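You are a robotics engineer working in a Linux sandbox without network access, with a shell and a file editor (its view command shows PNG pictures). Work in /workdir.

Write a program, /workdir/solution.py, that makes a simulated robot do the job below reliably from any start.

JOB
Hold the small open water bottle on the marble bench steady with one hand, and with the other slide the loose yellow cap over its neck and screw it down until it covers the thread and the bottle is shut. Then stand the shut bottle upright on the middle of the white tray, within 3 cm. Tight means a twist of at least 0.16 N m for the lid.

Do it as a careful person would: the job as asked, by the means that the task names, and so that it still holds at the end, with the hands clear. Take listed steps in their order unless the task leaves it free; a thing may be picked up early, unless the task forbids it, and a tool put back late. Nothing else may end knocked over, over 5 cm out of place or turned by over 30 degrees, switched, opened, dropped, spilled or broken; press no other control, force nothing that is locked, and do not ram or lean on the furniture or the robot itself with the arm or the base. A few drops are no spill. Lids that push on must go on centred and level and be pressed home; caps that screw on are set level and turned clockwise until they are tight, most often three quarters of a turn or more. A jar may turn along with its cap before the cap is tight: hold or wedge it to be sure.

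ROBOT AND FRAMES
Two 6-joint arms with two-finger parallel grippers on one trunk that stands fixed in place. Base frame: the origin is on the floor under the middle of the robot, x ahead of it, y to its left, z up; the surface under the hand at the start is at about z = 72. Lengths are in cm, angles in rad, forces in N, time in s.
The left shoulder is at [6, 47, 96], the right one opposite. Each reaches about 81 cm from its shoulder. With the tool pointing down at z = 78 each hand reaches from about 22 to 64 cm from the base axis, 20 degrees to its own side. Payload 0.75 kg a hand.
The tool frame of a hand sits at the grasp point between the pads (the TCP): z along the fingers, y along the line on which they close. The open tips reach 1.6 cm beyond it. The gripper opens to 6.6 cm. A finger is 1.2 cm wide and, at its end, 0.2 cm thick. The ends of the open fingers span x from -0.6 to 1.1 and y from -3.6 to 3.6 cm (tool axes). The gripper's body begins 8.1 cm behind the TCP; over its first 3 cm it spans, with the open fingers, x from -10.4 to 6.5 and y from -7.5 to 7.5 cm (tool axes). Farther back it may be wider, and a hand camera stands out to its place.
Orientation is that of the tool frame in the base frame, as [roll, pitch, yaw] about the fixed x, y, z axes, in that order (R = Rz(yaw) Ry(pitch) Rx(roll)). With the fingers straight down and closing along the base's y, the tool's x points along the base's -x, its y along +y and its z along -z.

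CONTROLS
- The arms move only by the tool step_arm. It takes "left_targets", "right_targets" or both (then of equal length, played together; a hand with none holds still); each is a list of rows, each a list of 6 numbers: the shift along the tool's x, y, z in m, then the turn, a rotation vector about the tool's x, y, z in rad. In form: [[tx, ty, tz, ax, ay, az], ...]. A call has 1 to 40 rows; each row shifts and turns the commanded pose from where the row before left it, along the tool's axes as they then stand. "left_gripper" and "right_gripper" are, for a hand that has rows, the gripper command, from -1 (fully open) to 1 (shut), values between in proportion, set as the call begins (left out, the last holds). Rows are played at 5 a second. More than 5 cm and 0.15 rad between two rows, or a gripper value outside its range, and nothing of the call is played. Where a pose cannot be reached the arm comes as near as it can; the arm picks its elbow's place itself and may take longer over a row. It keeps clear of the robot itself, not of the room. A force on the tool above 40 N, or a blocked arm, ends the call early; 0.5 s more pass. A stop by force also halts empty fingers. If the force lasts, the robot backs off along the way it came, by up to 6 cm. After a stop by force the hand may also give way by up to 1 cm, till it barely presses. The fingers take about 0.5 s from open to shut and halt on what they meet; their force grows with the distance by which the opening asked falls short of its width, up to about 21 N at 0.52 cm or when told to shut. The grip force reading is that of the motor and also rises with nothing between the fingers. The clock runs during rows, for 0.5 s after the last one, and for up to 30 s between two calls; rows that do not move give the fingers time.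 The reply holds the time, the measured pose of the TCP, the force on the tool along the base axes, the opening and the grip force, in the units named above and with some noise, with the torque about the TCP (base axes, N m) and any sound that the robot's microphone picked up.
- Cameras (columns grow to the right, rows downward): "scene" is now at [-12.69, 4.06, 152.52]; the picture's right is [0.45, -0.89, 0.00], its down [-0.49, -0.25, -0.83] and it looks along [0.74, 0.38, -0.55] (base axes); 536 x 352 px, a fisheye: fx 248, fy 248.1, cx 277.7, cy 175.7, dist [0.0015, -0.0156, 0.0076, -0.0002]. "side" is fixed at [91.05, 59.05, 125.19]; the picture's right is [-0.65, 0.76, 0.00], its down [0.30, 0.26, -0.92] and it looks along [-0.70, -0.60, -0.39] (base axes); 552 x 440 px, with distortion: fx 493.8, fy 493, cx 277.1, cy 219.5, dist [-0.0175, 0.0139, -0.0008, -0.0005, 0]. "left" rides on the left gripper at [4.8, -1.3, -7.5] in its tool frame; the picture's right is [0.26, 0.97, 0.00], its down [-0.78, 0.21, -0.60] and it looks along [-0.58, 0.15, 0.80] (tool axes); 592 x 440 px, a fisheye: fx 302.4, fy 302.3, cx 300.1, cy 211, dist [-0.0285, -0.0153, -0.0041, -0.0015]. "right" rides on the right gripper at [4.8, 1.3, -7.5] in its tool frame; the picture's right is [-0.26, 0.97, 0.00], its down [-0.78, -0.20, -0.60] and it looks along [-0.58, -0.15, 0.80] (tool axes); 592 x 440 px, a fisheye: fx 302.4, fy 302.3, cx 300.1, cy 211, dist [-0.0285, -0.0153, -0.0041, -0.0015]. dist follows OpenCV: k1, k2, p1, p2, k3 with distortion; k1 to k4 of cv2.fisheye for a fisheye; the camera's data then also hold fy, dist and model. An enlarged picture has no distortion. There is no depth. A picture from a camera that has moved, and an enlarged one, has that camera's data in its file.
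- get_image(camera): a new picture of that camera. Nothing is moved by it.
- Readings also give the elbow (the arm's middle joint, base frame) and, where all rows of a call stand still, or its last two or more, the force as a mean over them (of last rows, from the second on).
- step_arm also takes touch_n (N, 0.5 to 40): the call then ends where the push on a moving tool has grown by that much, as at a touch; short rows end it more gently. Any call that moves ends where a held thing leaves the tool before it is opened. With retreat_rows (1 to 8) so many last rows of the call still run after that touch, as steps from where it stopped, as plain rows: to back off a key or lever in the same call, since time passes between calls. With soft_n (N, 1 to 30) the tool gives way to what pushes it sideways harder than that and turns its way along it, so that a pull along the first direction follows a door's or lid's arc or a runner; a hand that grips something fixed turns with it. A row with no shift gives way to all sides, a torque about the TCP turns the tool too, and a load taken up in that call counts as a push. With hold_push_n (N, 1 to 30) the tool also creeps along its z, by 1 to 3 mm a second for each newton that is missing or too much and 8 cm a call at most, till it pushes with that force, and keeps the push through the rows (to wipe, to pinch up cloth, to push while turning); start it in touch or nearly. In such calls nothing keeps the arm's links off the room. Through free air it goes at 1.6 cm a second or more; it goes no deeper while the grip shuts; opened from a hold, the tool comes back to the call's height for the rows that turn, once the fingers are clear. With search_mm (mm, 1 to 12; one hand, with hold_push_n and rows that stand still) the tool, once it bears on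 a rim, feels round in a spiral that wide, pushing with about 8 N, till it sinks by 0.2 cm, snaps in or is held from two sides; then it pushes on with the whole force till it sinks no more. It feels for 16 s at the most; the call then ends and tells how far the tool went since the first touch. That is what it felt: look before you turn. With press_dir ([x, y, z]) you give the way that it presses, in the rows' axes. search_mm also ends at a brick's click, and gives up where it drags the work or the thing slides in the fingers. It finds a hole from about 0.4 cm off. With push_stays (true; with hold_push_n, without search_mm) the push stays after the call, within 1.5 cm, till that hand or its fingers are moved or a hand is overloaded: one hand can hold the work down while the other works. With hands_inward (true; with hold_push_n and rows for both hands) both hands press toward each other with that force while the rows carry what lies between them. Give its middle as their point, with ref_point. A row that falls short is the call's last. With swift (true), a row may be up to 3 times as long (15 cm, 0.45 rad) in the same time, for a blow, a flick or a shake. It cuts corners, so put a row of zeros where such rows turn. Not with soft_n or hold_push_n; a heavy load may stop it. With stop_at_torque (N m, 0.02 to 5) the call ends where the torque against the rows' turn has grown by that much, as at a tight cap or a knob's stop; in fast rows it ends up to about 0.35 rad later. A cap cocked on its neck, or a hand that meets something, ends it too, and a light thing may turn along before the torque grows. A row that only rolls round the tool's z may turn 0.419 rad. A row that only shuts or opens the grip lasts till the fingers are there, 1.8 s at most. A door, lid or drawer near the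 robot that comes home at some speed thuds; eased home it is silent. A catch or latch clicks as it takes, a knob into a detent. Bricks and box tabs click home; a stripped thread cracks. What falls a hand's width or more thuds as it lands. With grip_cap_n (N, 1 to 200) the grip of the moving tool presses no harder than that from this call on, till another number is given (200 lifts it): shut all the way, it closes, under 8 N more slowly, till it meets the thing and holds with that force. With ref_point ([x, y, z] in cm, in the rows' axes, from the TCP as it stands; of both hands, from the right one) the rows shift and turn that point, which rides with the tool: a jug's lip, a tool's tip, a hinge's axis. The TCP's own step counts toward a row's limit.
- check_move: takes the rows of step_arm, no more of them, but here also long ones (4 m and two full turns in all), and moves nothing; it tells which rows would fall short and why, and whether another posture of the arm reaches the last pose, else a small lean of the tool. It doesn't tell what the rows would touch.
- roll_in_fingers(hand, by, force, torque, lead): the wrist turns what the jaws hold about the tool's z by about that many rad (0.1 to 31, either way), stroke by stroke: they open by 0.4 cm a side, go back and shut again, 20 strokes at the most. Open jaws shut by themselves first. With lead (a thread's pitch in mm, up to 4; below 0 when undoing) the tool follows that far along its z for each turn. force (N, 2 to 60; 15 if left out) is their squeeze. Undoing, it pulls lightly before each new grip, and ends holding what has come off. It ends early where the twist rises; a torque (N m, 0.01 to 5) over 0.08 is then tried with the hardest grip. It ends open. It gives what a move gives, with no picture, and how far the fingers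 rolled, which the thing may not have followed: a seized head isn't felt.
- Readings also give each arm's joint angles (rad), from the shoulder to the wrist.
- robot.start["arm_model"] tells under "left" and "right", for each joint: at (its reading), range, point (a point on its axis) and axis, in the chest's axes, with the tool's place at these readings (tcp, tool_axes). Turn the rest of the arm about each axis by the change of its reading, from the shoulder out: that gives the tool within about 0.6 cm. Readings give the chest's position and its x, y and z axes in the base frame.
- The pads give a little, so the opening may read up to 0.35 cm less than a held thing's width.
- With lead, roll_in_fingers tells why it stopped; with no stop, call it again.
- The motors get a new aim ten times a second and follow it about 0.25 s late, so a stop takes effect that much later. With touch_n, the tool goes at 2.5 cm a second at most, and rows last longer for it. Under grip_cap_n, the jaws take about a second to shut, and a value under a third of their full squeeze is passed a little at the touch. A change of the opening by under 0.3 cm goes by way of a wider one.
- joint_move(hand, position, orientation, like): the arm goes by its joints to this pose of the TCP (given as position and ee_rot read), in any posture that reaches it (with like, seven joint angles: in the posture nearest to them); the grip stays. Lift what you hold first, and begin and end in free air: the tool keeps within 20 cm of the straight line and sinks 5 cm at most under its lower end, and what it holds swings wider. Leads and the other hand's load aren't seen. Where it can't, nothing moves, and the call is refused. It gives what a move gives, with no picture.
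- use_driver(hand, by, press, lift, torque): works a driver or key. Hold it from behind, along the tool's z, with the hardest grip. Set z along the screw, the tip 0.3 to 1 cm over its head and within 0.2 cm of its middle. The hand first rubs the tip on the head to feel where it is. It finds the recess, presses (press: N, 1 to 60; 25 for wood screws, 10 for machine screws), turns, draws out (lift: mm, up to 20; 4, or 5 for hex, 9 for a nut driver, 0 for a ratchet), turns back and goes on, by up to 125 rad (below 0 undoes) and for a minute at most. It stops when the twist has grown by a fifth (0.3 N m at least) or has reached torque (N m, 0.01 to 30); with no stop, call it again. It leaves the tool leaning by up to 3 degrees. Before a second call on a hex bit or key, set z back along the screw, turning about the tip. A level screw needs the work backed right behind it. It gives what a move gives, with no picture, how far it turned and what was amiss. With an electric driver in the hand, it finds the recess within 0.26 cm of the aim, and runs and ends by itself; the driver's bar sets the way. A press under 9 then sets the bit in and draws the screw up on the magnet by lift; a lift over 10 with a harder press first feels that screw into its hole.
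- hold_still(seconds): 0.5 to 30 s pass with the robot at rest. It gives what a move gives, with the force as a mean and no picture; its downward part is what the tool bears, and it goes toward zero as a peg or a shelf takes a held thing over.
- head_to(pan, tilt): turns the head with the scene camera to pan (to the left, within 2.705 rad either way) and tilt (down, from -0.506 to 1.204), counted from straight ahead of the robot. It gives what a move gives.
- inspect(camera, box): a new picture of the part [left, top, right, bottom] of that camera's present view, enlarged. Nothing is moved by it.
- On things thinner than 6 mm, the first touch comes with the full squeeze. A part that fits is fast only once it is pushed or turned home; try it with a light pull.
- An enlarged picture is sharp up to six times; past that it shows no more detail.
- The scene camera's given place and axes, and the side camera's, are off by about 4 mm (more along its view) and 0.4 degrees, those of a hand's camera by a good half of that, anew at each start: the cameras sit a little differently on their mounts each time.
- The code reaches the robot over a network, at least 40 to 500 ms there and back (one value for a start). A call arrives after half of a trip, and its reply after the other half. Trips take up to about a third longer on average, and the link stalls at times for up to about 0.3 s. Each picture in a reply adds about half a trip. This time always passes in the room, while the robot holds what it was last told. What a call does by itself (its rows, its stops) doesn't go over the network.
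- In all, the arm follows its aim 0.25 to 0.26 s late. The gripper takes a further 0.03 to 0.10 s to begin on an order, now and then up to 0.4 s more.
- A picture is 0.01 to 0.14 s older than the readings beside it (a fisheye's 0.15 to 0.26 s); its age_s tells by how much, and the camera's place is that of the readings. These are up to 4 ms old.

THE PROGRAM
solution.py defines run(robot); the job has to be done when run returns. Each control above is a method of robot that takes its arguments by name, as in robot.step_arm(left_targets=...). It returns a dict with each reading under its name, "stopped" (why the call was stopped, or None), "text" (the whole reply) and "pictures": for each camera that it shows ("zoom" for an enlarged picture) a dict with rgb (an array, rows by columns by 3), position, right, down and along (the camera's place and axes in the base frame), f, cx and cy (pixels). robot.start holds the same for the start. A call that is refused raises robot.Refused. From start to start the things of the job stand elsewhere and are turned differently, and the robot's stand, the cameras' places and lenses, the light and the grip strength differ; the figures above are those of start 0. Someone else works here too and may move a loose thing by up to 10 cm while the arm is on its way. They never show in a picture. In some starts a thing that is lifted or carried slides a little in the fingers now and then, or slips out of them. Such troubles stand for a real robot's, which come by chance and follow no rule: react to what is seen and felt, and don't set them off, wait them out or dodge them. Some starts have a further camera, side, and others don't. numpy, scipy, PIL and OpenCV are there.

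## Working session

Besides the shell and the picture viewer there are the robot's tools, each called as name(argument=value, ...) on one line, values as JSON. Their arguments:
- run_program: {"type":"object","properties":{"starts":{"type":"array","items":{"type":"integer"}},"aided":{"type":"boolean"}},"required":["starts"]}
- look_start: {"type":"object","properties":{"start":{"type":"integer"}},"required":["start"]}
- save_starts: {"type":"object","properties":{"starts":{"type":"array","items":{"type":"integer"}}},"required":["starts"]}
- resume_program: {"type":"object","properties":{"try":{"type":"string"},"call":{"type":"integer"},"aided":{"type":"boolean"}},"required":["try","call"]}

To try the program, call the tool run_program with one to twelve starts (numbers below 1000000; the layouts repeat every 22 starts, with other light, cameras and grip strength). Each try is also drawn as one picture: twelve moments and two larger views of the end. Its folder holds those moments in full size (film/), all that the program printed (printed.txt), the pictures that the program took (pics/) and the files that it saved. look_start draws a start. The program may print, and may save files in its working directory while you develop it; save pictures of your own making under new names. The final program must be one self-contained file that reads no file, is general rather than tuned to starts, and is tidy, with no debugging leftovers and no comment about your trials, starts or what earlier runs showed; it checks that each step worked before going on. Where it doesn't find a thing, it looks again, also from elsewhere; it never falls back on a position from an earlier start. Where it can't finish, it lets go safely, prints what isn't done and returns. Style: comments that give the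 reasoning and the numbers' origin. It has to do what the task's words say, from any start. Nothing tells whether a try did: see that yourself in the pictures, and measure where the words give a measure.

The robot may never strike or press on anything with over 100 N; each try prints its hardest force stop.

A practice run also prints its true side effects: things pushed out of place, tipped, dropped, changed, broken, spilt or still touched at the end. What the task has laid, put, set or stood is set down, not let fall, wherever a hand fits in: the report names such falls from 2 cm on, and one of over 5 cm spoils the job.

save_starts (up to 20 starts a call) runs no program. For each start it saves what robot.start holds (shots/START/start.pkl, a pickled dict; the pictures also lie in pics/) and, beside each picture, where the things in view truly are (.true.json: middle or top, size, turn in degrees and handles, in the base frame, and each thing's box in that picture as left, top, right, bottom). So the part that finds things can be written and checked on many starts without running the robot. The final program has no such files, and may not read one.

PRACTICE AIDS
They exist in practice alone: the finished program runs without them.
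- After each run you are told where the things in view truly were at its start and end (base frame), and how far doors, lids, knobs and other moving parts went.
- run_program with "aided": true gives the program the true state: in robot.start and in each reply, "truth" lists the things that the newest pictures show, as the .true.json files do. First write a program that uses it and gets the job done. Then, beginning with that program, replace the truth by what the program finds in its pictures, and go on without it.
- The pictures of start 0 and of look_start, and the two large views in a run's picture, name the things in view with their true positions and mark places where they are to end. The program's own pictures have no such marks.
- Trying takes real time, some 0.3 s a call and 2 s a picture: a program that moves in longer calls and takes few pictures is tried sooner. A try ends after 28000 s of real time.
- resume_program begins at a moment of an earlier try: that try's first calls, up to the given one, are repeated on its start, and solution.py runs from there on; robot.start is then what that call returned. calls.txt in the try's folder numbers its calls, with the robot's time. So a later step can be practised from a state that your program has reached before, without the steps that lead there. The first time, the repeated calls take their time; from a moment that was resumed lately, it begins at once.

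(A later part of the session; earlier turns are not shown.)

```bash
cd /workdir; ls; ls dev; wc -l dev/p*.py dev/dbg.py; cat dev/mk.sh; cat dev/p4_job.py
```

```text
dev
mont.py
pics
runs
shots
show.sh
solution.py
start0
tools_list.py
base.py
bk.py
cam.py
dbg.py
e1.py
e10.py
e11.py
e12.py
e13.py
e2.py
e3.py
e4.py
e5.py
e6.py
e7.py
e8.py
e9.py
kin.py
ld.py
lib.py
mk.sh
mklib.sh
p1_vision.py
p2_marble.py
p3_arm.py
p4_job.py
p4_old.py
reg.py
res.py
t1.py
t10.py
t11.py
t2.py
t3.py
t4.py
t5.py
t6.py
t7.py
t8.py
t9.py
  318 dev/p1_vision.py
   81 dev/p2_marble.py
  216 dev/p3_arm.py
  509 dev/p4_job.py
  303 dev/p4_old.py
   51 dev/dbg.py
 1478 total
cd /workdir/dev; cat p1_vision.py p2_marble.py p3_arm.py "$@" dbg.py > ../solution.py


# ---------------------------------------------------------------- the job

PARK = {"left": np.array([22.0, 42.0, 110.0]), "right": np.array([28.0, -42.0, 110.0])}
TRAY_FLOOR = BENCH + 0.4
TRAY_WALL = 2.5            # from the tray's outline to its flat floor
OVER_RIM = TRAY_RIM + 1.5
NECK_GRIP = 0.9            # TCP over the band; the slanted tips then end where the cone begins
HAND = 20.0                # wrist to TCP
BODY_GRIP = 12.0           # over the foot: high, to be stiff, but 2 cm under the cone
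CAP_GRIP = 1.25            # TCP over the cap's middle; the tips then end just over its rim
OVER_BOTTLE = 97.5         # a TCP height at which a held cap passes 2 cm over the lip
WIND = 2.7                 # the wrist is used this far each way; its stops are at 3.05
LEAD = (SEATED - HOME) / (1.5 * np.pi)     # cm that it sinks per rad


def flat(v):
    return np.linalg.norm(v[..., :2], axis=-1)


def bearing(v):
    return np.arctan2(v[..., 1], v[..., 0])


def way(heading):
    return np.stack([np.cos(heading), np.sin(heading), 0 * heading], -1)


def at(place, z):
    return np.array([place[0], place[1], z])


class Job:
    def __init__(self, robot):
        self.rig = Rig(robot)
        self.left, self.right = self.rig.left, self.rig.right
        self.floor = BENCH         # what the bottle stands on
        self.capped = self.shut = self.cap_in_hand = False
        self.marble = self.wide = self.ring = self.cap = self.tray = None

    # ---- looking

    def survey(self):
        for arm in (self.right, self.left):
            self.park(arm)
        self.rig.call("head_to", pan=0, tilt=0.85)
        self.wide = self.rig.picture("scene")
        halves = [self.from_head([45, y, BENCH], 90) for y in (25, -25)]
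        self.marble = Marble(halves)
        self.tray = find_tray(halves[0]) or find_tray(self.wide)
        if self.tray is None:
            raise Trouble("the tray is not to be seen")
        self.find_bottle()
        if not self.capped:
            self.cap = find_cap(halves[1])
            if self.cap is None:
                self.search_cap()
        print("survey ring", self.ring, "cap", self.cap, "tray", self.tray, truth(self.rig))  #DBG

    def from_head(self, point, half):
        return self.rig.enlarged("scene", self.wide, point, half)

    def find_bottle(self):
        guesses = bottle_guesses(self.wide)
        if self.ring is not None:      # the label doesn't stand out against the white tray
            guesses.insert(0, at(self.ring, BENCH))
        for guess in guesses:
            view = self.from_head(guess + 13 * UP, 40)
            self.floor = self.floor_at(guess)
            ring = find_ring(view, self.floor)
            if ring is not None:
                cap = find_cap(view, ring[2] + HOME)
                seen_on = cap is not None and flat(cap - ring) < 1.5
                self.ring, self.capped = at(cap, ring[2]) if seen_on else ring, seen_on or self.shut
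                return
        raise Trouble("the bottle is not to be seen")

    def search_cap(self):
        for x, y in ((36, -28), (44, -22), (30, -12), (36, -42)):
            self.right.travel(np.array([x, y, 101.0]), pointing_down(0))
            self.cap = find_cap(self.right.look(self.marble))
            if self.cap is not None:
                return
        raise Trouble("the cap is not to be seen")

    def check_bottle(self):
        view = self.from_head(self.ring - 7 * UP, 40)
        seen = find_cap(view, self.ring[2] + HOME) if self.capped else find_ring(view, self.floor, self.ring)
        print("  check", seen, truth(self.rig))  #DBG
        if seen is None or flat(seen - self.ring) > 1.2:
            raise Trouble("the bottle is not where it was")
        return at(seen, self.floor + RING_UP)

    # ---- moving about

    def park(self, arm):
        place, axes = arm.pose()
        if arm.joints()[4] < 0.3:
            arm.move(at(place, 106))
            arm.swing(PARK[arm.name], pointing_down(0), arm.rest)
            return
        if place[2] < OVER_BOTTLE - 0.5:
            arm.move(at(place, OVER_BOTTLE + 1), pace=1.5)
        joints = arm.joints()
        if abs(joints[5] - joints[0]) > 1.2:
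            arm.roll(joints[0] - joints[5], spin=0.3)
        if np.linalg.norm(place - PARK[arm.name]) > 2:
            arm.move(PARK[arm.name], pointing_down(0))

    def side_heading(self, place):
        """From the left shoulder, but turned right as far as keeps the hand off the platform."""
        room = np.minimum((place[..., 0] - 26) / HAND, (place[..., 0] - 29) / 11)
        return np.minimum(bearing(place - self.left.shoulder), -np.arccos(np.clip(room, -0.2, 1)))

    def stretch(self, places):
        """By how many cm the left arm is too short to lift the bottle at these places."""
        return flat(places - HAND * way(self.side_heading(places)) - self.left.shoulder) - 47.5

    def unfit(self, places):
        """By how many cm a place for the bottle fails its worst demand; below 0 it is good."""
        reach = [self.stretch(places), flat(places - self.right.shoulder) - 52.5, 29 - places[..., 0]]
        room = [4.5 - tray_distance(places, self.tray)]
        if not self.capped:
            left_hand = places - 13 * way(self.side_heading(places))
            room += [12.5 - flat(places - self.cap), 18 - flat(left_hand - self.cap)]
        room = np.max(room, 0)
        return np.max([*reach, room, 10 * room], 0)

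    def floor_at(self, place):
        return TRAY_FLOOR if tray_distance(place, self.tray) < 0 else BENCH

    def room_at(self, places):
        """How many cm a bottle standing at these places has to spare from rim and cap."""
        out = tray_distance(places, self.tray)
        room = np.maximum(out, -out - TRAY_WALL)
        return (room if self.capped else np.minimum(room, flat(places - self.cap) - CAP_R)) - BODY_R

    def carry(self, arm, goal, attitude, clearance, leg, slide):
        """Lifts the held bottle, takes it toward the goal in short legs and sets it down.

        attitude(place) gives the hand's axes, slide() how far the bottle has sunk in the
        fingers. A bottle that has slid is set down at the first free place, to be gripped anew;
        the legs are short so that a foot which then drags cannot tip it. True if it got there.
        """
        place = arm.pose()[0]
        over_foot, sunk, arrived = place[2] - self.floor, 0.0, False
        try:
            for _ in range(30):
                high = BENCH + clearance + over_foot + sunk
                ahead = at(goal() - place, 0)
                if arm.pose()[0][2] > high - 0.4:
                    place = place + ahead * min(1, leg / max(flat(ahead), 1e-6))
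                arm.travel(at(place, high), attitude(place), pace=0.9, spin=0.05)
                sunk = slide()
                show(arm, f"carry sunk {sunk:.2f}", at(place, high))  #DBG
                arrived = flat(goal() - arm.pose()[0]) < 0.6
                if arrived or (sunk > 0.4 and self.room_at(place) > 0.5):
                    break
        finally:
            self.floor = self.floor_at(place)
            self.ring = at(place, self.floor + RING_UP)
            if arm.width() > 1.0:
                self.set_down(arm, at(place, self.floor + over_foot + sunk), attitude(place))
        return arrived

    def set_down(self, arm, place, axes):
        """Lowers the bottle, the last part in 0.4 cm steps till the hand sinks no more."""
        if arm.pose()[0][2] > place[2] + 1.2:
            arm.move(place + 0.8 * UP, axes, pace=0.5)
        heights = [arm.pose()[0][2]]
        for _ in range(12):
            arm.move(at(place, heights[-1] - 0.4), axes, pace=0.2)
            show(arm, "lower", place)  #DBG
            heights.append(arm.pose()[0][2])
            # Friction alone can stall the arm for one step, so above the place it takes two.
            steps = 1 if heights[-1] < place[2] else 2
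            if len(heights) > steps and heights[-1 - steps] - heights[-1] < 0.12 * steps:
                break
        arm.grip(OPEN, rows=4)
        show(arm, "released", place)  #DBG

    def let_go(self):
        if self.cap_in_hand and self.right.width() > 1.0:
            self.lay_cap(self.cap)
        self.cap_in_hand = False
        for arm in (self.right, self.left):
            if arm.width() < SPAN - 0.15:
                arm.grip(OPEN)

    # ---- the steps

    def make_room(self):
        """Brings bottle and cap to where both hands can work on them."""
        places = np.mgrid[24:52:0.5, -28:12:0.5, 0:1].reshape(3, -1).T + self.ring[2] * UP
        blocked = self.room_at(np.linspace(self.ring, places, 20)[3:]).min(0) < 1
        spot = places[(np.maximum(self.unfit(places), -1.5) + blocked + 0.01 * flat(places - self.ring)).argmin()]
        print("spot", spot, self.unfit(spot))  #DBG
        if self.unfit(spot) > 0 and not self.capped and flat(self.cap - self.ring) > 12 and self.cap[1] > -22:
            self.pick_cap()
            free = np.array([[x, -30.0, self.cap[2]] for x in (28, 38, 48)])
            self.lay_cap(free[flat(free - self.ring).argmax()])
        else:
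            self.shift_bottle(spot)

    def slanted(self, place):
        """The right hand's axes at the neck: steep, or flatter where it must reach far."""
        out = place - self.right.shoulder
        return pointing_out(bearing(out), np.interp(flat(out), [62, 72], [1.0, 0.6]))

    def home_on_band(self):
        self.ring, seen = fit_ring(self.right.look(self.marble), self.ring, (0.4, 0.4, 0.05), (0.8, 0.5, 0.25, 0.12))
        print("  ring by hand", self.ring, seen)  #DBG
        if seen < 0.4:
            raise Trouble("the bottle is not where it was")

    def shift_bottle(self, spot):
        """The right hand carries the bottle by its neck, just clear of what lies in the way."""
        right, axes = self.right, self.slanted(self.ring)
        right.travel(self.ring + NECK_GRIP * UP - 11 * axes[:, 2], axes)
        right.look(self.marble)
        self.check_bottle()
        for back in (5, 0):
            right.travel(self.ring + NECK_GRIP * UP - back * axes[:, 2], axes, pace=1.5)
            self.home_on_band()
        for _ in range(8):
            right.settle(self.ring + NECK_GRIP * UP, self.slanted(self.ring), 0.25, 3)
            width = right.grip(SHUT, rows=4)
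            show(right, "neck", self.ring + NECK_GRIP * UP)  #DBG
            if not 2.0 < width < 3.3:
                raise Trouble("the neck is not between the fingers")
            self.home_on_band()
            place, axes = right.pose()
            band = (self.ring - place) @ axes
            free = self.room_at(np.linspace(self.ring, spot, 30)).min() > 0.5 and self.floor == BENCH
            if self.carry(right, lambda: spot, self.slanted, 1.4 if free else OVER_RIM, 2.5, lambda: self.band_sunk(band)):
                break
            self.home_on_band()
        place, axes = right.pose()
        right.travel(place - 8 * axes[:, 2], pace=1.5)

    def band_sunk(self, band):
        """How far the right camera sees the band below its former place in the tool's axes."""
        view = self.right.look(self.marble)
        place, axes = self.right.pose()
        was = place + axes @ band
        fits = [fit_ring(view, was - low * UP, (0.05, 0.05, 0.3)) for low in (0, 0.6, 1.2, 1.8)]
        ring, seen = max(fits, key=lambda fit: fit[1])
        if seen < 0.3 or self.right.width() < 1.0:
            raise Trouble("the bottle has slipped from the fingers")
        return was[2] - ring[2]

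    def reach_bottle(self):
        """The left hand comes level round the neck, where it has 2 cm to spare on each side."""
        left = self.left
        heading = self.side_heading(self.ring)
        level, ahead = pointing_out(heading), way(heading)
        standoff = self.ring - 13 * ahead
        wrist = standoff - HAND * ahead - left.shoulder
        left.swing(at(standoff, 104), pointing_out(heading, 0.1), [-bearing(wrist), 0.2, 2.2, 0, -0.8, 0])
        self.check_bottle()
        for height, dip in ((-1, 0.42), (-3, 0.5)):
            left.travel(standoff + height * UP, pointing_out(heading, dip))
            if left.look(self.marble).located:
                break
        else:
            raise Trouble("the left hand cannot tell where it is")
        for back in (7, 3, 0):
            self.check_bottle()
            left.travel(self.ring - UP - back * ahead, level, pace=1.5)
            self.home_on_neck()

    def home_on_neck(self):
        """The level hand sees no marble, so the neck tells it where it is."""
        seen = find_neck(self.left.look(), self.ring, self.capped)
        if seen is None:
            raise Trouble("the left hand does not see the neck")
        self.left.shift = self.left.shift + self.ring - seen

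    def hold_bottle(self):
        """The fingers, only 0.2 cm wider than the body, slide down over it from the neck."""
        left = self.left
        level = pointing_out(self.side_heading(self.ring))
        left.settle(self.ring - 2.5 * UP, level, 0.15, 3)
        self.home_on_neck()
        body = at(self.ring, self.floor + BODY_GRIP)
        left.settle(body + 4 * UP, level, 0.15, 2)
        left.travel(body, level, pace=0.6)
        show(left, "body", body)  #DBG
        width = left.grip(SHUT, rows=4)
        show(left, "held", body)  #DBG
        if not 5.3 < width < 6.3:
            raise Trouble("the bottle is not between the fingers")
        self.ring = self.check_bottle()

    def over_cap(self, place):
        """Near the bottle the hand turns its narrow side to it."""
        toward = bearing(self.ring - place)
        return pointing_down(toward - np.pi / 2 * np.sign(toward) if flat(self.ring - place) < 17 else 0)

    def pick_cap(self):
        right, axes = self.right, self.over_cap(self.cap)
        right.travel(at(self.cap, OVER_BOTTLE + 1), axes)
        for height in (88, 79, 75.5):
            right.travel(at(self.cap, height), axes, pace=2.0)
            cap = find_cap(right.look(self.marble))
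            print("  cap", cap)  #DBG
            if cap is None or flat(cap - self.cap) > 2.0:
                raise Trouble("the cap is not where it was")
            self.cap = cap
        goal = self.cap + CAP_GRIP * UP
        right.settle(goal + 0.6 * UP, axes, 0.15, 2)
        right.settle(goal, axes, 0.12, 3)
        show(right, "at cap", goal)  #DBG
        width = right.grip(SHUT, rows=4)
        show(right, "cap", goal)  #DBG
        if not 2.8 < width < 3.3:
            raise Trouble("the cap is not between the fingers")
        self.cap_in_hand = True
        right.travel(at(goal, OVER_BOTTLE), axes, pace=2.0)

    def lay_cap(self, place):
        right, axes = self.right, self.over_cap(place)
        right.move(at(right.pose()[0], OVER_BOTTLE), pace=1.0)
        right.move(at(place, OVER_BOTTLE), axes)
        right.move(place + 4 * UP, axes, pace=2.0)
        right.look(self.marble)
        for over in (0.8, 0.2):
            right.move(place + (CAP_GRIP + over) * UP, axes, pace=0.5)
        right.grip(OPEN)
        self.cap_in_hand = False

    def sight(self):
        """The middle and axis of the cap at the right hand's fingers. Renews the band's place."""
        right = self.right
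        if right.width() < 2.5:
            raise Trouble("the cap has slipped from the fingers")
        zoom = self.rig.enlarged("right", right.look(), self.ring + 2 * UP, 110)
        place, axes = right.pose()
        cap, axis, cap_seen = fit_cap(zoom, place + CAP_GRIP * axes[:, 2], -axes[:, 2], (0.3, 0.3, 0.3, 0.05))
        # A wider search would catch the cap's edge, so it starts from several places instead.
        guesses = at(self.ring, self.floor + RING_UP) + np.r_[circle(0, 1), circle(0.6, 6)]
        ring, ring_seen = max((fit_ring(zoom, guess, (0.5, 0.5, 0.15)) for guess in guesses), key=lambda fit: fit[1])
        print("  sight cap", cap, np.degrees(axis[:2]), round(cap_seen, 2), "ring", ring, round(ring_seen, 2), "off", cap - ring, "in tool", (cap - place) @ axes, truth(self.rig))  #DBG
        if min(cap_seen, ring_seen) < 0.5:
            raise Trouble("cap and neck are not to be made out")
        self.ring = ring
        return cap, axis

    def wind_back(self):
        """Turns the wrist back as far as it goes, and gives its upright axes there."""
        right = self.right
        right.roll(-WIND - right.joints()[5], spin=0.3)
        right.look(self.marble)
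        return pointing_down(bearing(-right.pose()[1][:, 0]))

    def seat_cap(self):
        """Cap and neck are seen in one picture, so the camera's own error cancels."""
        right = self.right
        right.travel(at(self.ring, OVER_BOTTLE), pointing_down(0), pace=2.0)
        right.look(self.marble)
        axes = self.wind_back()
        right.settle(at(self.ring, OVER_BOTTLE) - 0.3 * axes[:, 0], axes, 0.25, 3)
        gap = 1.0
        for _ in range(20):
            cap, axis = self.sight()
            if flat(axis) > 0.08:
                raise Trouble("the cap sits askew in the fingers")
            miss = self.ring + ON_LIP * UP - cap
            if flat(miss) > 0.08 or miss[2] < -0.55:
                right.move(right.pose()[0] + miss + gap * UP, axes, pace=0.5)
                gap = 0.35
                show(right, "align")  #DBG
                continue
            checkpoint(self, "aligned")  #DBG
            seat = right.pose()[0] + miss - (ON_LIP - SEATED) * UP
            for _ in range(2):
                right.move(seat - 0.15 * UP, axes, pace=0.2)
                show(right, "seat", seat)  #DBG
                if right.pose()[0][2] < seat[2] + 0.15:
                    self.capped, self.cap_in_hand = True, False
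                    return
            right.move(seat + 1.2 * UP, axes, pace=0.5)
        raise Trouble("the cap does not slide over the neck")

    def regrip(self):
        """Grips the cap anew where it sits on the neck, with the wrist wound back."""
        right = self.right
        right.grip(OPEN)
        axes = self.wind_back()
        for _ in range(2):
            cap = find_cap(right.look(), self.floor + RING_UP + (SEATED + HOME) / 2)
            if cap is None or flat(cap - self.ring) > 1.5:
                raise Trouble("the cap is not on the neck")
            right.settle(cap + CAP_GRIP * UP, axes, 0.12, 3)
        width = right.grip(SHUT, rows=4)
        show(right, "regrip", cap + CAP_GRIP * UP)  #DBG
        if not 2.7 < width < 3.3:
            raise Trouble("the cap is not between the fingers")

    def turn_cap(self, loose):
        """Turns the cap clockwise till it is tight; it should run loose for so many rad.
        Returns how far it was turned."""
        right = self.right
        turned, free, firm_from = 0.0, [], None
        while turned < 13:
            before = right.joints()[5]
            if before > WIND:
                self.regrip()
                continue
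            twist = right.reading("wrist_torque")[2] - min(np.median(free or [0.1]), 0.15)
            if turned < loose - 0.1:
                angle, spin = min(2.9 - before, loose - turned, 1.2), 0.12
            else:
                angle, spin = (0.25, 0.085) if twist < 0.1 else (0.06, 0.03)
            right.roll(angle, angle * LEAD, spin, stop_at_torque=0.3)
            turned += right.joints()[5] - before
            torque = right.reading("wrist_torque")[2]
            show(right, f"turned {turned:.2f} L {self.left.reading('wrist_torque')[2]}")  #DBG
            if turned < loose + 0.1:
                free.append(torque)
            twist = torque - min(np.median(free or [0.1]), 0.15)
            firm_from = None if twist < 0.18 else firm_from or turned
            if twist > 0.33 or (firm_from and turned - firm_from > 0.4):
                print("TIGHT after", round(turned, 2), "twist", twist)  #DBG
                return turned
        raise Trouble("the cap does not catch")

    def screw_cap(self):
        right = self.right
        if self.capped:
            right.travel(at(self.ring, OVER_BOTTLE), pointing_down(0), pace=2.0)
            right.look(self.marble)
            self.regrip()
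            self.turn_cap(0)
        else:
            self.pick_cap()
            self.seat_cap()
            checkpoint(self, 'seated')  #DBG
            turned = self.turn_cap(3.6)
            if turned < 3.6:
                right.roll(-turned - 0.2, -turned * LEAD)
                self.capped, self.cap_in_hand = False, True
                raise Trouble("the cap jammed before it was down")
        self.shut = True
        right.grip(OPEN)
        try: right.look(self.marble); self.sight()  #DBG
        except Trouble: pass  #DBG
        self.park(right)

    def stand_on_tray(self):
        """The left hand carries the bottle by the neck, with the cap's rim resting on its fingers."""
        left = self.left
        level = pointing_out(self.side_heading(self.ring))
        left.grip(OPEN)
        left.travel(at(left.pose()[0], self.ring[2] - 1), level, pace=1.0)
        self.home_on_neck()
        neck = self.ring - 0.15 * UP
        left.settle(neck, level, 0.15, 3)
        width = left.grip(SHUT, rows=4)
        show(left, "under cap", neck)  #DBG
        if not 2.3 < width < 3.5:
            raise Trouble("the neck is not between the fingers")
        self.carry(left, lambda: self.tray[0], lambda place: pointing_out(self.side_heading(place)), OVER_RIM, 8,
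                   lambda: self.cap_sunk(width))

    def cap_sunk(self, width):
        """Fingers that stand wider have the cap between them, not on them. Over the tray, the
        head camera also tells anew where tray and cap are, for the arm's error has changed."""
        left = self.left
        if left.width() < 1.0:
            raise Trouble("the bottle has slipped from the fingers")
        sunk = 1.0 if left.width() > width + 0.2 else 0.0
        place = left.pose()[0]
        if flat(self.tray[0] - place) < 8:
            self.tray = find_tray(self.from_head([45, 25, BENCH], 90)) or self.tray
            cap = find_cap(self.from_head(place, 20), place[2] + HOME + 0.15 - sunk)
            print("tray now", self.tray, "cap", None if cap is None else cap - place)  #DBG
            if cap is not None:
                left.shift = left.shift + at(cap - place, 0)
        return sunk

    def run(self):
        shifts = 0
        for _ in range(8):
            try:
                self.survey()
                if self.shut and flat(self.ring - self.tray[0]) < 1.8:
                    print("DONE")  #DBG
                    return
                if shifts < 3 and (self.stretch if self.shut else self.unfit)(self.ring) > 1.0:
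                    self.make_room()
                    shifts += 1
                    continue
                self.reach_bottle()
                if not self.shut:
                    self.hold_bottle()
                    self.screw_cap()
                    checkpoint(self, 'screwed')  #DBG
                self.stand_on_tray()
            except (Trouble, self.rig.robot.Refused) as trouble:
                print("TROUBLE:", trouble, truth(self.rig))  #DBG
                self.let_go()
        print("NOT DONE")


def run(robot):
    robot = Proxy(robot, robot.start)  #DBG
    Job(robot).run()
```

```bash
cd /workdir; cat dev/p3_arm.py; cat dev/dbg.py; cat show.sh
```

```text
# ---------------------------------------------------------------- arms

FREE = [0, 1, 3, 4, 5, 6]    # the readings list seven joints, of which the third is fixed
# Friction holds each joint this far (rad) behind its command, whichever way it last went.
PLAY = np.array([2.5, 18.0, 7.0, 2.0, 3.0, 3.0]) / 1000
OPEN, SHUT = -1.0, 1.0


def pointing_down(heading):
    """Tool axes with the fingers straight down and the camera looking along the heading."""
    return turn_of(heading * UP) @ np.diag([-1.0, 1.0, -1.0])


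def pointing_out(heading, dip=0.0):
    """Tool axes with the fingers along the heading, closing level, the camera below."""
    return turn_of(heading * UP) @ turn_of([0, dip - np.pi / 2, 0]) @ pointing_down(0)


def opening(width):
    return 1 - 2 * width / SPAN


class Arm:
    """One arm, moved in true coordinates.

    It keeps three things: the pose last commanded (rows count from there), where each joint
    stands in its friction band, and how far the true hand lies from the pose that is read.
    """

    def __init__(self, rig, name):
        self.rig, self.name = rig, name
        model, chest = rig.robot.start["arm_model"][name], rig.robot.start["chest position"]
        self.rest = np.array(model["at"])[FREE]
        self.limits = np.array(model["range"])[FREE].T
        self.points = np.array(model["point"])[FREE] + chest
        self.hinges = unit(np.array(model["axis"])[FREE])
        self.rest_place = np.array(model["tcp"]) + chest
        self.rest_axes = Rotation.from_matrix(np.array(model["tool_axes"]).T).as_matrix()
        self.shoulder = self.points[1]
        self.shift, self.twist = np.zeros(3), np.eye(3)
        self.mount = find_tips(View(rig.state["pictures"][name]), *self.read_pose())
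        self.forget_command()

    def reading(self, what):
        return np.array(self.rig.state[f"{self.name}_{what}"])

    def read_pose(self):
        return self.reading("position"), Rotation.from_euler("xyz", self.reading("ee_rot")).as_matrix()

    def pose(self):
        place, axes = self.read_pose()
        return place + self.shift, self.twist @ axes

    def width(self):
        return float(self.reading("grip_width"))

    def forward(self, joints):
        """The tool's place and axes at these joint angles, and the Jacobian."""
        turn, offset, hinges, points = np.eye(3), np.zeros(3), [], []
        for hinge, point, angle in zip(self.hinges, self.points, joints - self.rest):
            hinges.append(turn @ hinge)
            points.append(turn @ point + offset)
            step = turn_of(hinge * angle)
            offset, turn = offset + turn @ (point - step @ point), turn @ step
        place = turn @ self.rest_place + offset
        jacobian = np.c_[np.cross(hinges, place - np.array(points)), hinges].T
        return place, turn @ self.rest_axes, jacobian

    def inverse(self, place, axes, joints):
        """The joint angles near the given ones that reach a pose, or None."""
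        weight = np.array([1, 1, 1, 30, 30, 30])     # 1 rad counts as 30 cm
        for _ in range(50):
            at, turned, jacobian = self.forward(joints)
            miss = weight * np.r_[place - at, vector_of(axes @ turned.T)]
            if np.linalg.norm(miss) < 2e-3:
                return joints
            jacobian = weight[:, None] * jacobian
            step = np.linalg.solve(jacobian.T @ jacobian + 0.05 * np.eye(6), jacobian.T @ miss)
            joints = np.clip(joints + step * min(1, 0.3 / np.abs(step).max()), *self.limits)
        return None

    def joints(self):
        """From the tool's pose where that works, since it is read more finely than the joints."""
        coarse = self.reading("joint angles")[FREE]
        fine = self.inverse(*self.read_pose(), coarse)
        return coarse if fine is None else fine

    def forget_command(self):
        self.command, self.play = self.joints(), np.zeros(6)

    def plan(self, place, axes, pace, spin):
        """Joint commands along the straight way to a true pose, each led by its friction."""
        start_place, start_axes = self.read_pose()
        shift, turn = place - self.shift - start_place, vector_of(self.twist.T @ axes @ start_axes.T)
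        count = int(np.clip(np.ceil(max(np.linalg.norm(shift) / pace, np.linalg.norm(turn) / spin)), 1, 38))
        joints = turned_at = self.joints()
        base, play, commands = self.command - self.play - joints, self.play, []
        for part in np.arange(1, count + 1) / count:
            joints = self.inverse(start_place + part * shift, turn_of(part * turn) @ start_axes, joints)
            if joints is None:
                raise Trouble(f"the {self.name} hand cannot reach {np.round(place)}")
            moves = np.abs(joints - turned_at) > 0.0007
            play = np.where(moves, PLAY * np.sign(joints - turned_at), play)
            turned_at = np.where(moves, joints, turned_at)
            commands.append(base + joints + play)
        return commands

    def rows(self, commands):
        poses = [self.forward(joints)[:2] for joints in [self.command, *commands]]
        return [[*map(float, (p1 - p0) @ a0 / 100), *map(float, vector_of(a0.T @ a1))]
                for (p0, a0), (p1, a1) in zip(poses, poses[1:])]

    def send(self, commands, grip=None, **options):
        """Plays joint commands. True if they ran to their end."""
        before = self.joints()
        options[f"{self.name}_targets"] = self.rows(commands) + [[0.0] * 6]
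        if grip is not None:
            options[f"{self.name}_gripper"] = grip
        reply = self.rig.call("step_arm", **options)
        if reply["stopped"] or "out of reach" in reply["text"]:
            extra(reply); print("     from", before, "cmds", commands[0], commands[1 % len(commands)], commands[-1], "now", self.joints())  #DBG
            self.forget_command()
            return False
        self.play = np.clip(self.play + commands[-1] - self.command - (self.joints() - before), -PLAY, PLAY)
        self.command = commands[-1]
        return True

    def move(self, place, axes=None, pace=2.5, spin=0.1, **options):
        """Straight to a true pose, at so many cm and rad a row."""
        axes = self.pose()[1] if axes is None else axes
        return self.send(self.plan(place, axes, pace, spin), **options)

    def travel(self, place, axes=None, **options):
        """A move through what should be free air."""
        if not self.move(place, axes, **options):
            raise Trouble(f"the {self.name} hand was stopped on its way")

    def settle(self, place, axes, within=0.06, tries=5):
        """Repeats a move till the readings show the hand there."""
        for _ in range(tries):
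            at, turned = self.pose()
            if np.linalg.norm(place - at) < within and np.linalg.norm(vector_of(axes @ turned.T)) < 0.01:
                break
            self.move(place, axes, pace=1.0)

    def roll(self, angle, sink=0.0, spin=0.14, **options):
        """Turns the last joint alone, so about the fingers' true axis, while sinking so many cm."""
        down = np.linalg.solve(self.forward(self.command)[2], np.r_[-sink * UP, 0, 0, 0])
        count = int(np.ceil(abs(angle) / spin))
        return self.send([self.command + part * (down + angle * np.eye(6)[5])
                          for part in np.arange(1, count + 1) / count], **options)

    def grip(self, value, rows=3, **options):
        self.send([self.command] * rows, grip=value, **options)
        return self.width()

    def swing(self, place, axes, like):
        """By the joints to a true pose; for changes of posture, in free air."""
        place, axes = place - self.shift, self.twist.T @ axes
        joints = self.inverse(place, axes, np.array(like, float))
        if joints is None:
            raise Trouble(f"the {self.name} hand cannot reach {np.round(place)}")
        before = self.joints()
        self.rig.call("joint_move", hand=self.name, position=place.tolist(),
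                      orientation=Rotation.from_matrix(axes).as_euler("xyz").tolist(),
                      like=np.insert(joints, 2, 0).tolist())
        print("  swing", self.name, "asked", joints, "got", self.reading("joint angles"), "place", place, self.read_pose()[0])  #DBG
        self.command, self.play = joints, PLAY * np.sign(joints - before)

    def look(self, marble=None):
        """A picture from the hand camera at its true pose; the marble, if given, renews that."""
        view = self.rig.picture(self.name)
        tool, tool_axes = self.read_pose()
        read_place, read_axes = view.place - tool_axes @ self.mount, view.axes
        view.place = tool + self.shift + self.twist @ (read_place - tool)
        view.axes = self.twist @ read_axes
        view.located = marble is not None and marble.locate(view)
        if view.located:
            self.twist = view.axes @ read_axes.T
            self.shift = view.place + self.twist @ (tool - read_place) - tool
        if marble is not None: print("  look", self.name, view.located, getattr(marble, "last", None), "shift", self.shift, "twist", np.degrees(vector_of(self.twist)))  #DBG
        return view


class Trouble(Exception):
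    """A step cannot be done."""


class Rig:
    """The robot with its latest readings."""

    def __init__(self, robot):
        self.robot, self.state = robot, robot.start
        self.left, self.right = Arm(self, "left"), Arm(self, "right")

    def call(self, tool, **arguments):
        self.state = getattr(self.robot, tool)(**arguments)
        return self.state

    def picture(self, camera):
        reply = self.robot.get_image(camera=camera)
        debug_picture(self, camera, reply)  #DBG
        return View(reply["pictures"][camera])

    def enlarged(self, camera, view, point, half):
        """The part of a view round a point, enlarged, at that view's pose."""
        size = np.array(view.rgb.shape[1::-1])
        middle = np.clip(np.round(view.pixels(np.array(point, float))), half, size - half)
        box = [int(edge) for edge in (*(middle - half), *(middle + half))]
        reply = self.robot.inspect(camera=camera, box=box)
        debug_picture(self, "zoom", reply)  #DBG
        zoom = View(reply["pictures"]["zoom"])
        zoom.place, zoom.axes = view.place, view.axes
        return zoom


import pickle, os
np.set_printoptions(precision=2, suppress=True, linewidth=200)
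def debug_picture(rig, camera, reply):
    if reply.get("truth"): rig.truth = {**getattr(rig, "truth", {}), **{t["name"]: t for t in reply["truth"]}}
def truth(rig):
    T = {**getattr(rig, "truth", {}), **{t["name"]: t for t in rig.state.get("truth", [])}}
    return " ".join(f"{n[:5]} {T[n]['centre']} yaw {T[n]['yaw']} tilt {T[n]['tilt']};" for n in ("still water bottle", "lid") if n in T)
def show(arm, tag="", goal=None):
    p, R = arm.pose()
    print(f"[{arm.rig.state['time']}] {tag} {arm.name} p", p, "z", R[:, 2], *(() if goal is None else ("err", p - goal)), "F", arm.reading("contact_force"), "T", arm.reading("wrist_torque"), "w", arm.width(), arm.reading("gripper_force"), truth(arm.rig))
def extra(reply):
    print("   >>", reply["stopped"], [l for l in reply["text"].split("\n") if not l.startswith(("left_", "right_", "time", "chest", "head"))])
FITS=[]
def debug_fit(view, model, edges):
    im = cv2.resize(view.rgb.astype(np.uint8), None, fx=2, fy=2)
    for p in edges: cv2.circle(im, tuple(int(round(v*2+.5)) for v in p), 2, (255, 0, 0), -1)
    for p in model: cv2.circle(im, tuple(int(round(v*2+.5)) for v in p), 1, (0, 0, 255), -1)
    FITS.append(im)
    if os.path.basename(os.getcwd()) != "dev": cv2.imwrite(f"fit{len(FITS):02d}.jpg", im[..., ::-1])
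class Proxy:
    def __init__(s,robot,start): s.r=robot; s.start=start; s.n=0; s.Refused=robot.Refused
    def __getattr__(s,n):
        f=getattr(s.r,n)
        def g(**k):
            s.n+=1
            return f(**k)
        return g
def checkpoint(job,name):
    robot=job.rig.robot
    print("CHECKPOINT",name,robot.n)
    d={k:v for k,v in job.__dict__.items() if k not in('rig','left','right','marble','wide')}
    w=job.wide.__dict__.copy();w['rgb']=w['rgb'].astype(np.uint8)
    start={k:v for k,v in robot.start.items()}
    pickle.dump(dict(job=d,wide=w,map=job.marble.map.astype(np.float16),start=start,n=robot.n,arms={a.name:{k:v for k,v in a.__dict__.items() if k!='rig'} for a in(job.left,job.right)}),open(f'ck_{name}.pkl','wb'))
def restore(robot,path):
    S=pickle.load(open(path,'rb'))
    job=Job(Proxy(robot,S['start']));job.rig.robot.n=S['n']
    job.rig.call('hold_still',seconds=0.5)
    for a in(job.left,job.right): a.__dict__.update(S['arms'][a.name])
    m=Marble.__new__(Marble);m.grid=np.stack(np.broadcast_arrays(m.XS[:,None],m.YS,BENCH),-1);m.map=S['map'].astype(np.float32)
    job.__dict__.update(S['job']);job.marble=m
    job.wide=View.__new__(View);job.wide.__dict__.update(S['wide'])
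    return job
import builtins
def print(*a):
    line=" ".join(map(str,a))
    if os.path.basename(os.getcwd()) == "dev": return builtins.print(line)
    with open("log.txt","a") as f: f.write(line+"\n")
    if line.startswith(("TROUBLE","NOT DONE","DONE","TIGHT")): builtins.print(line[:90].split(" still")[0])
# usage: show.sh run start
cat /workdir/runs/$1_start$2/log.txt | sed 's/still /B/; s/ yaw / /g; s/ tilt / t/g; s/ p \[[^]]*\]\( z[^]]*\] err\)/\1/; s/  */ /g; s/\[ /[/g; s/ \]/]/g; s/ z \[[^]]*\]//' | cut -c1-230
```

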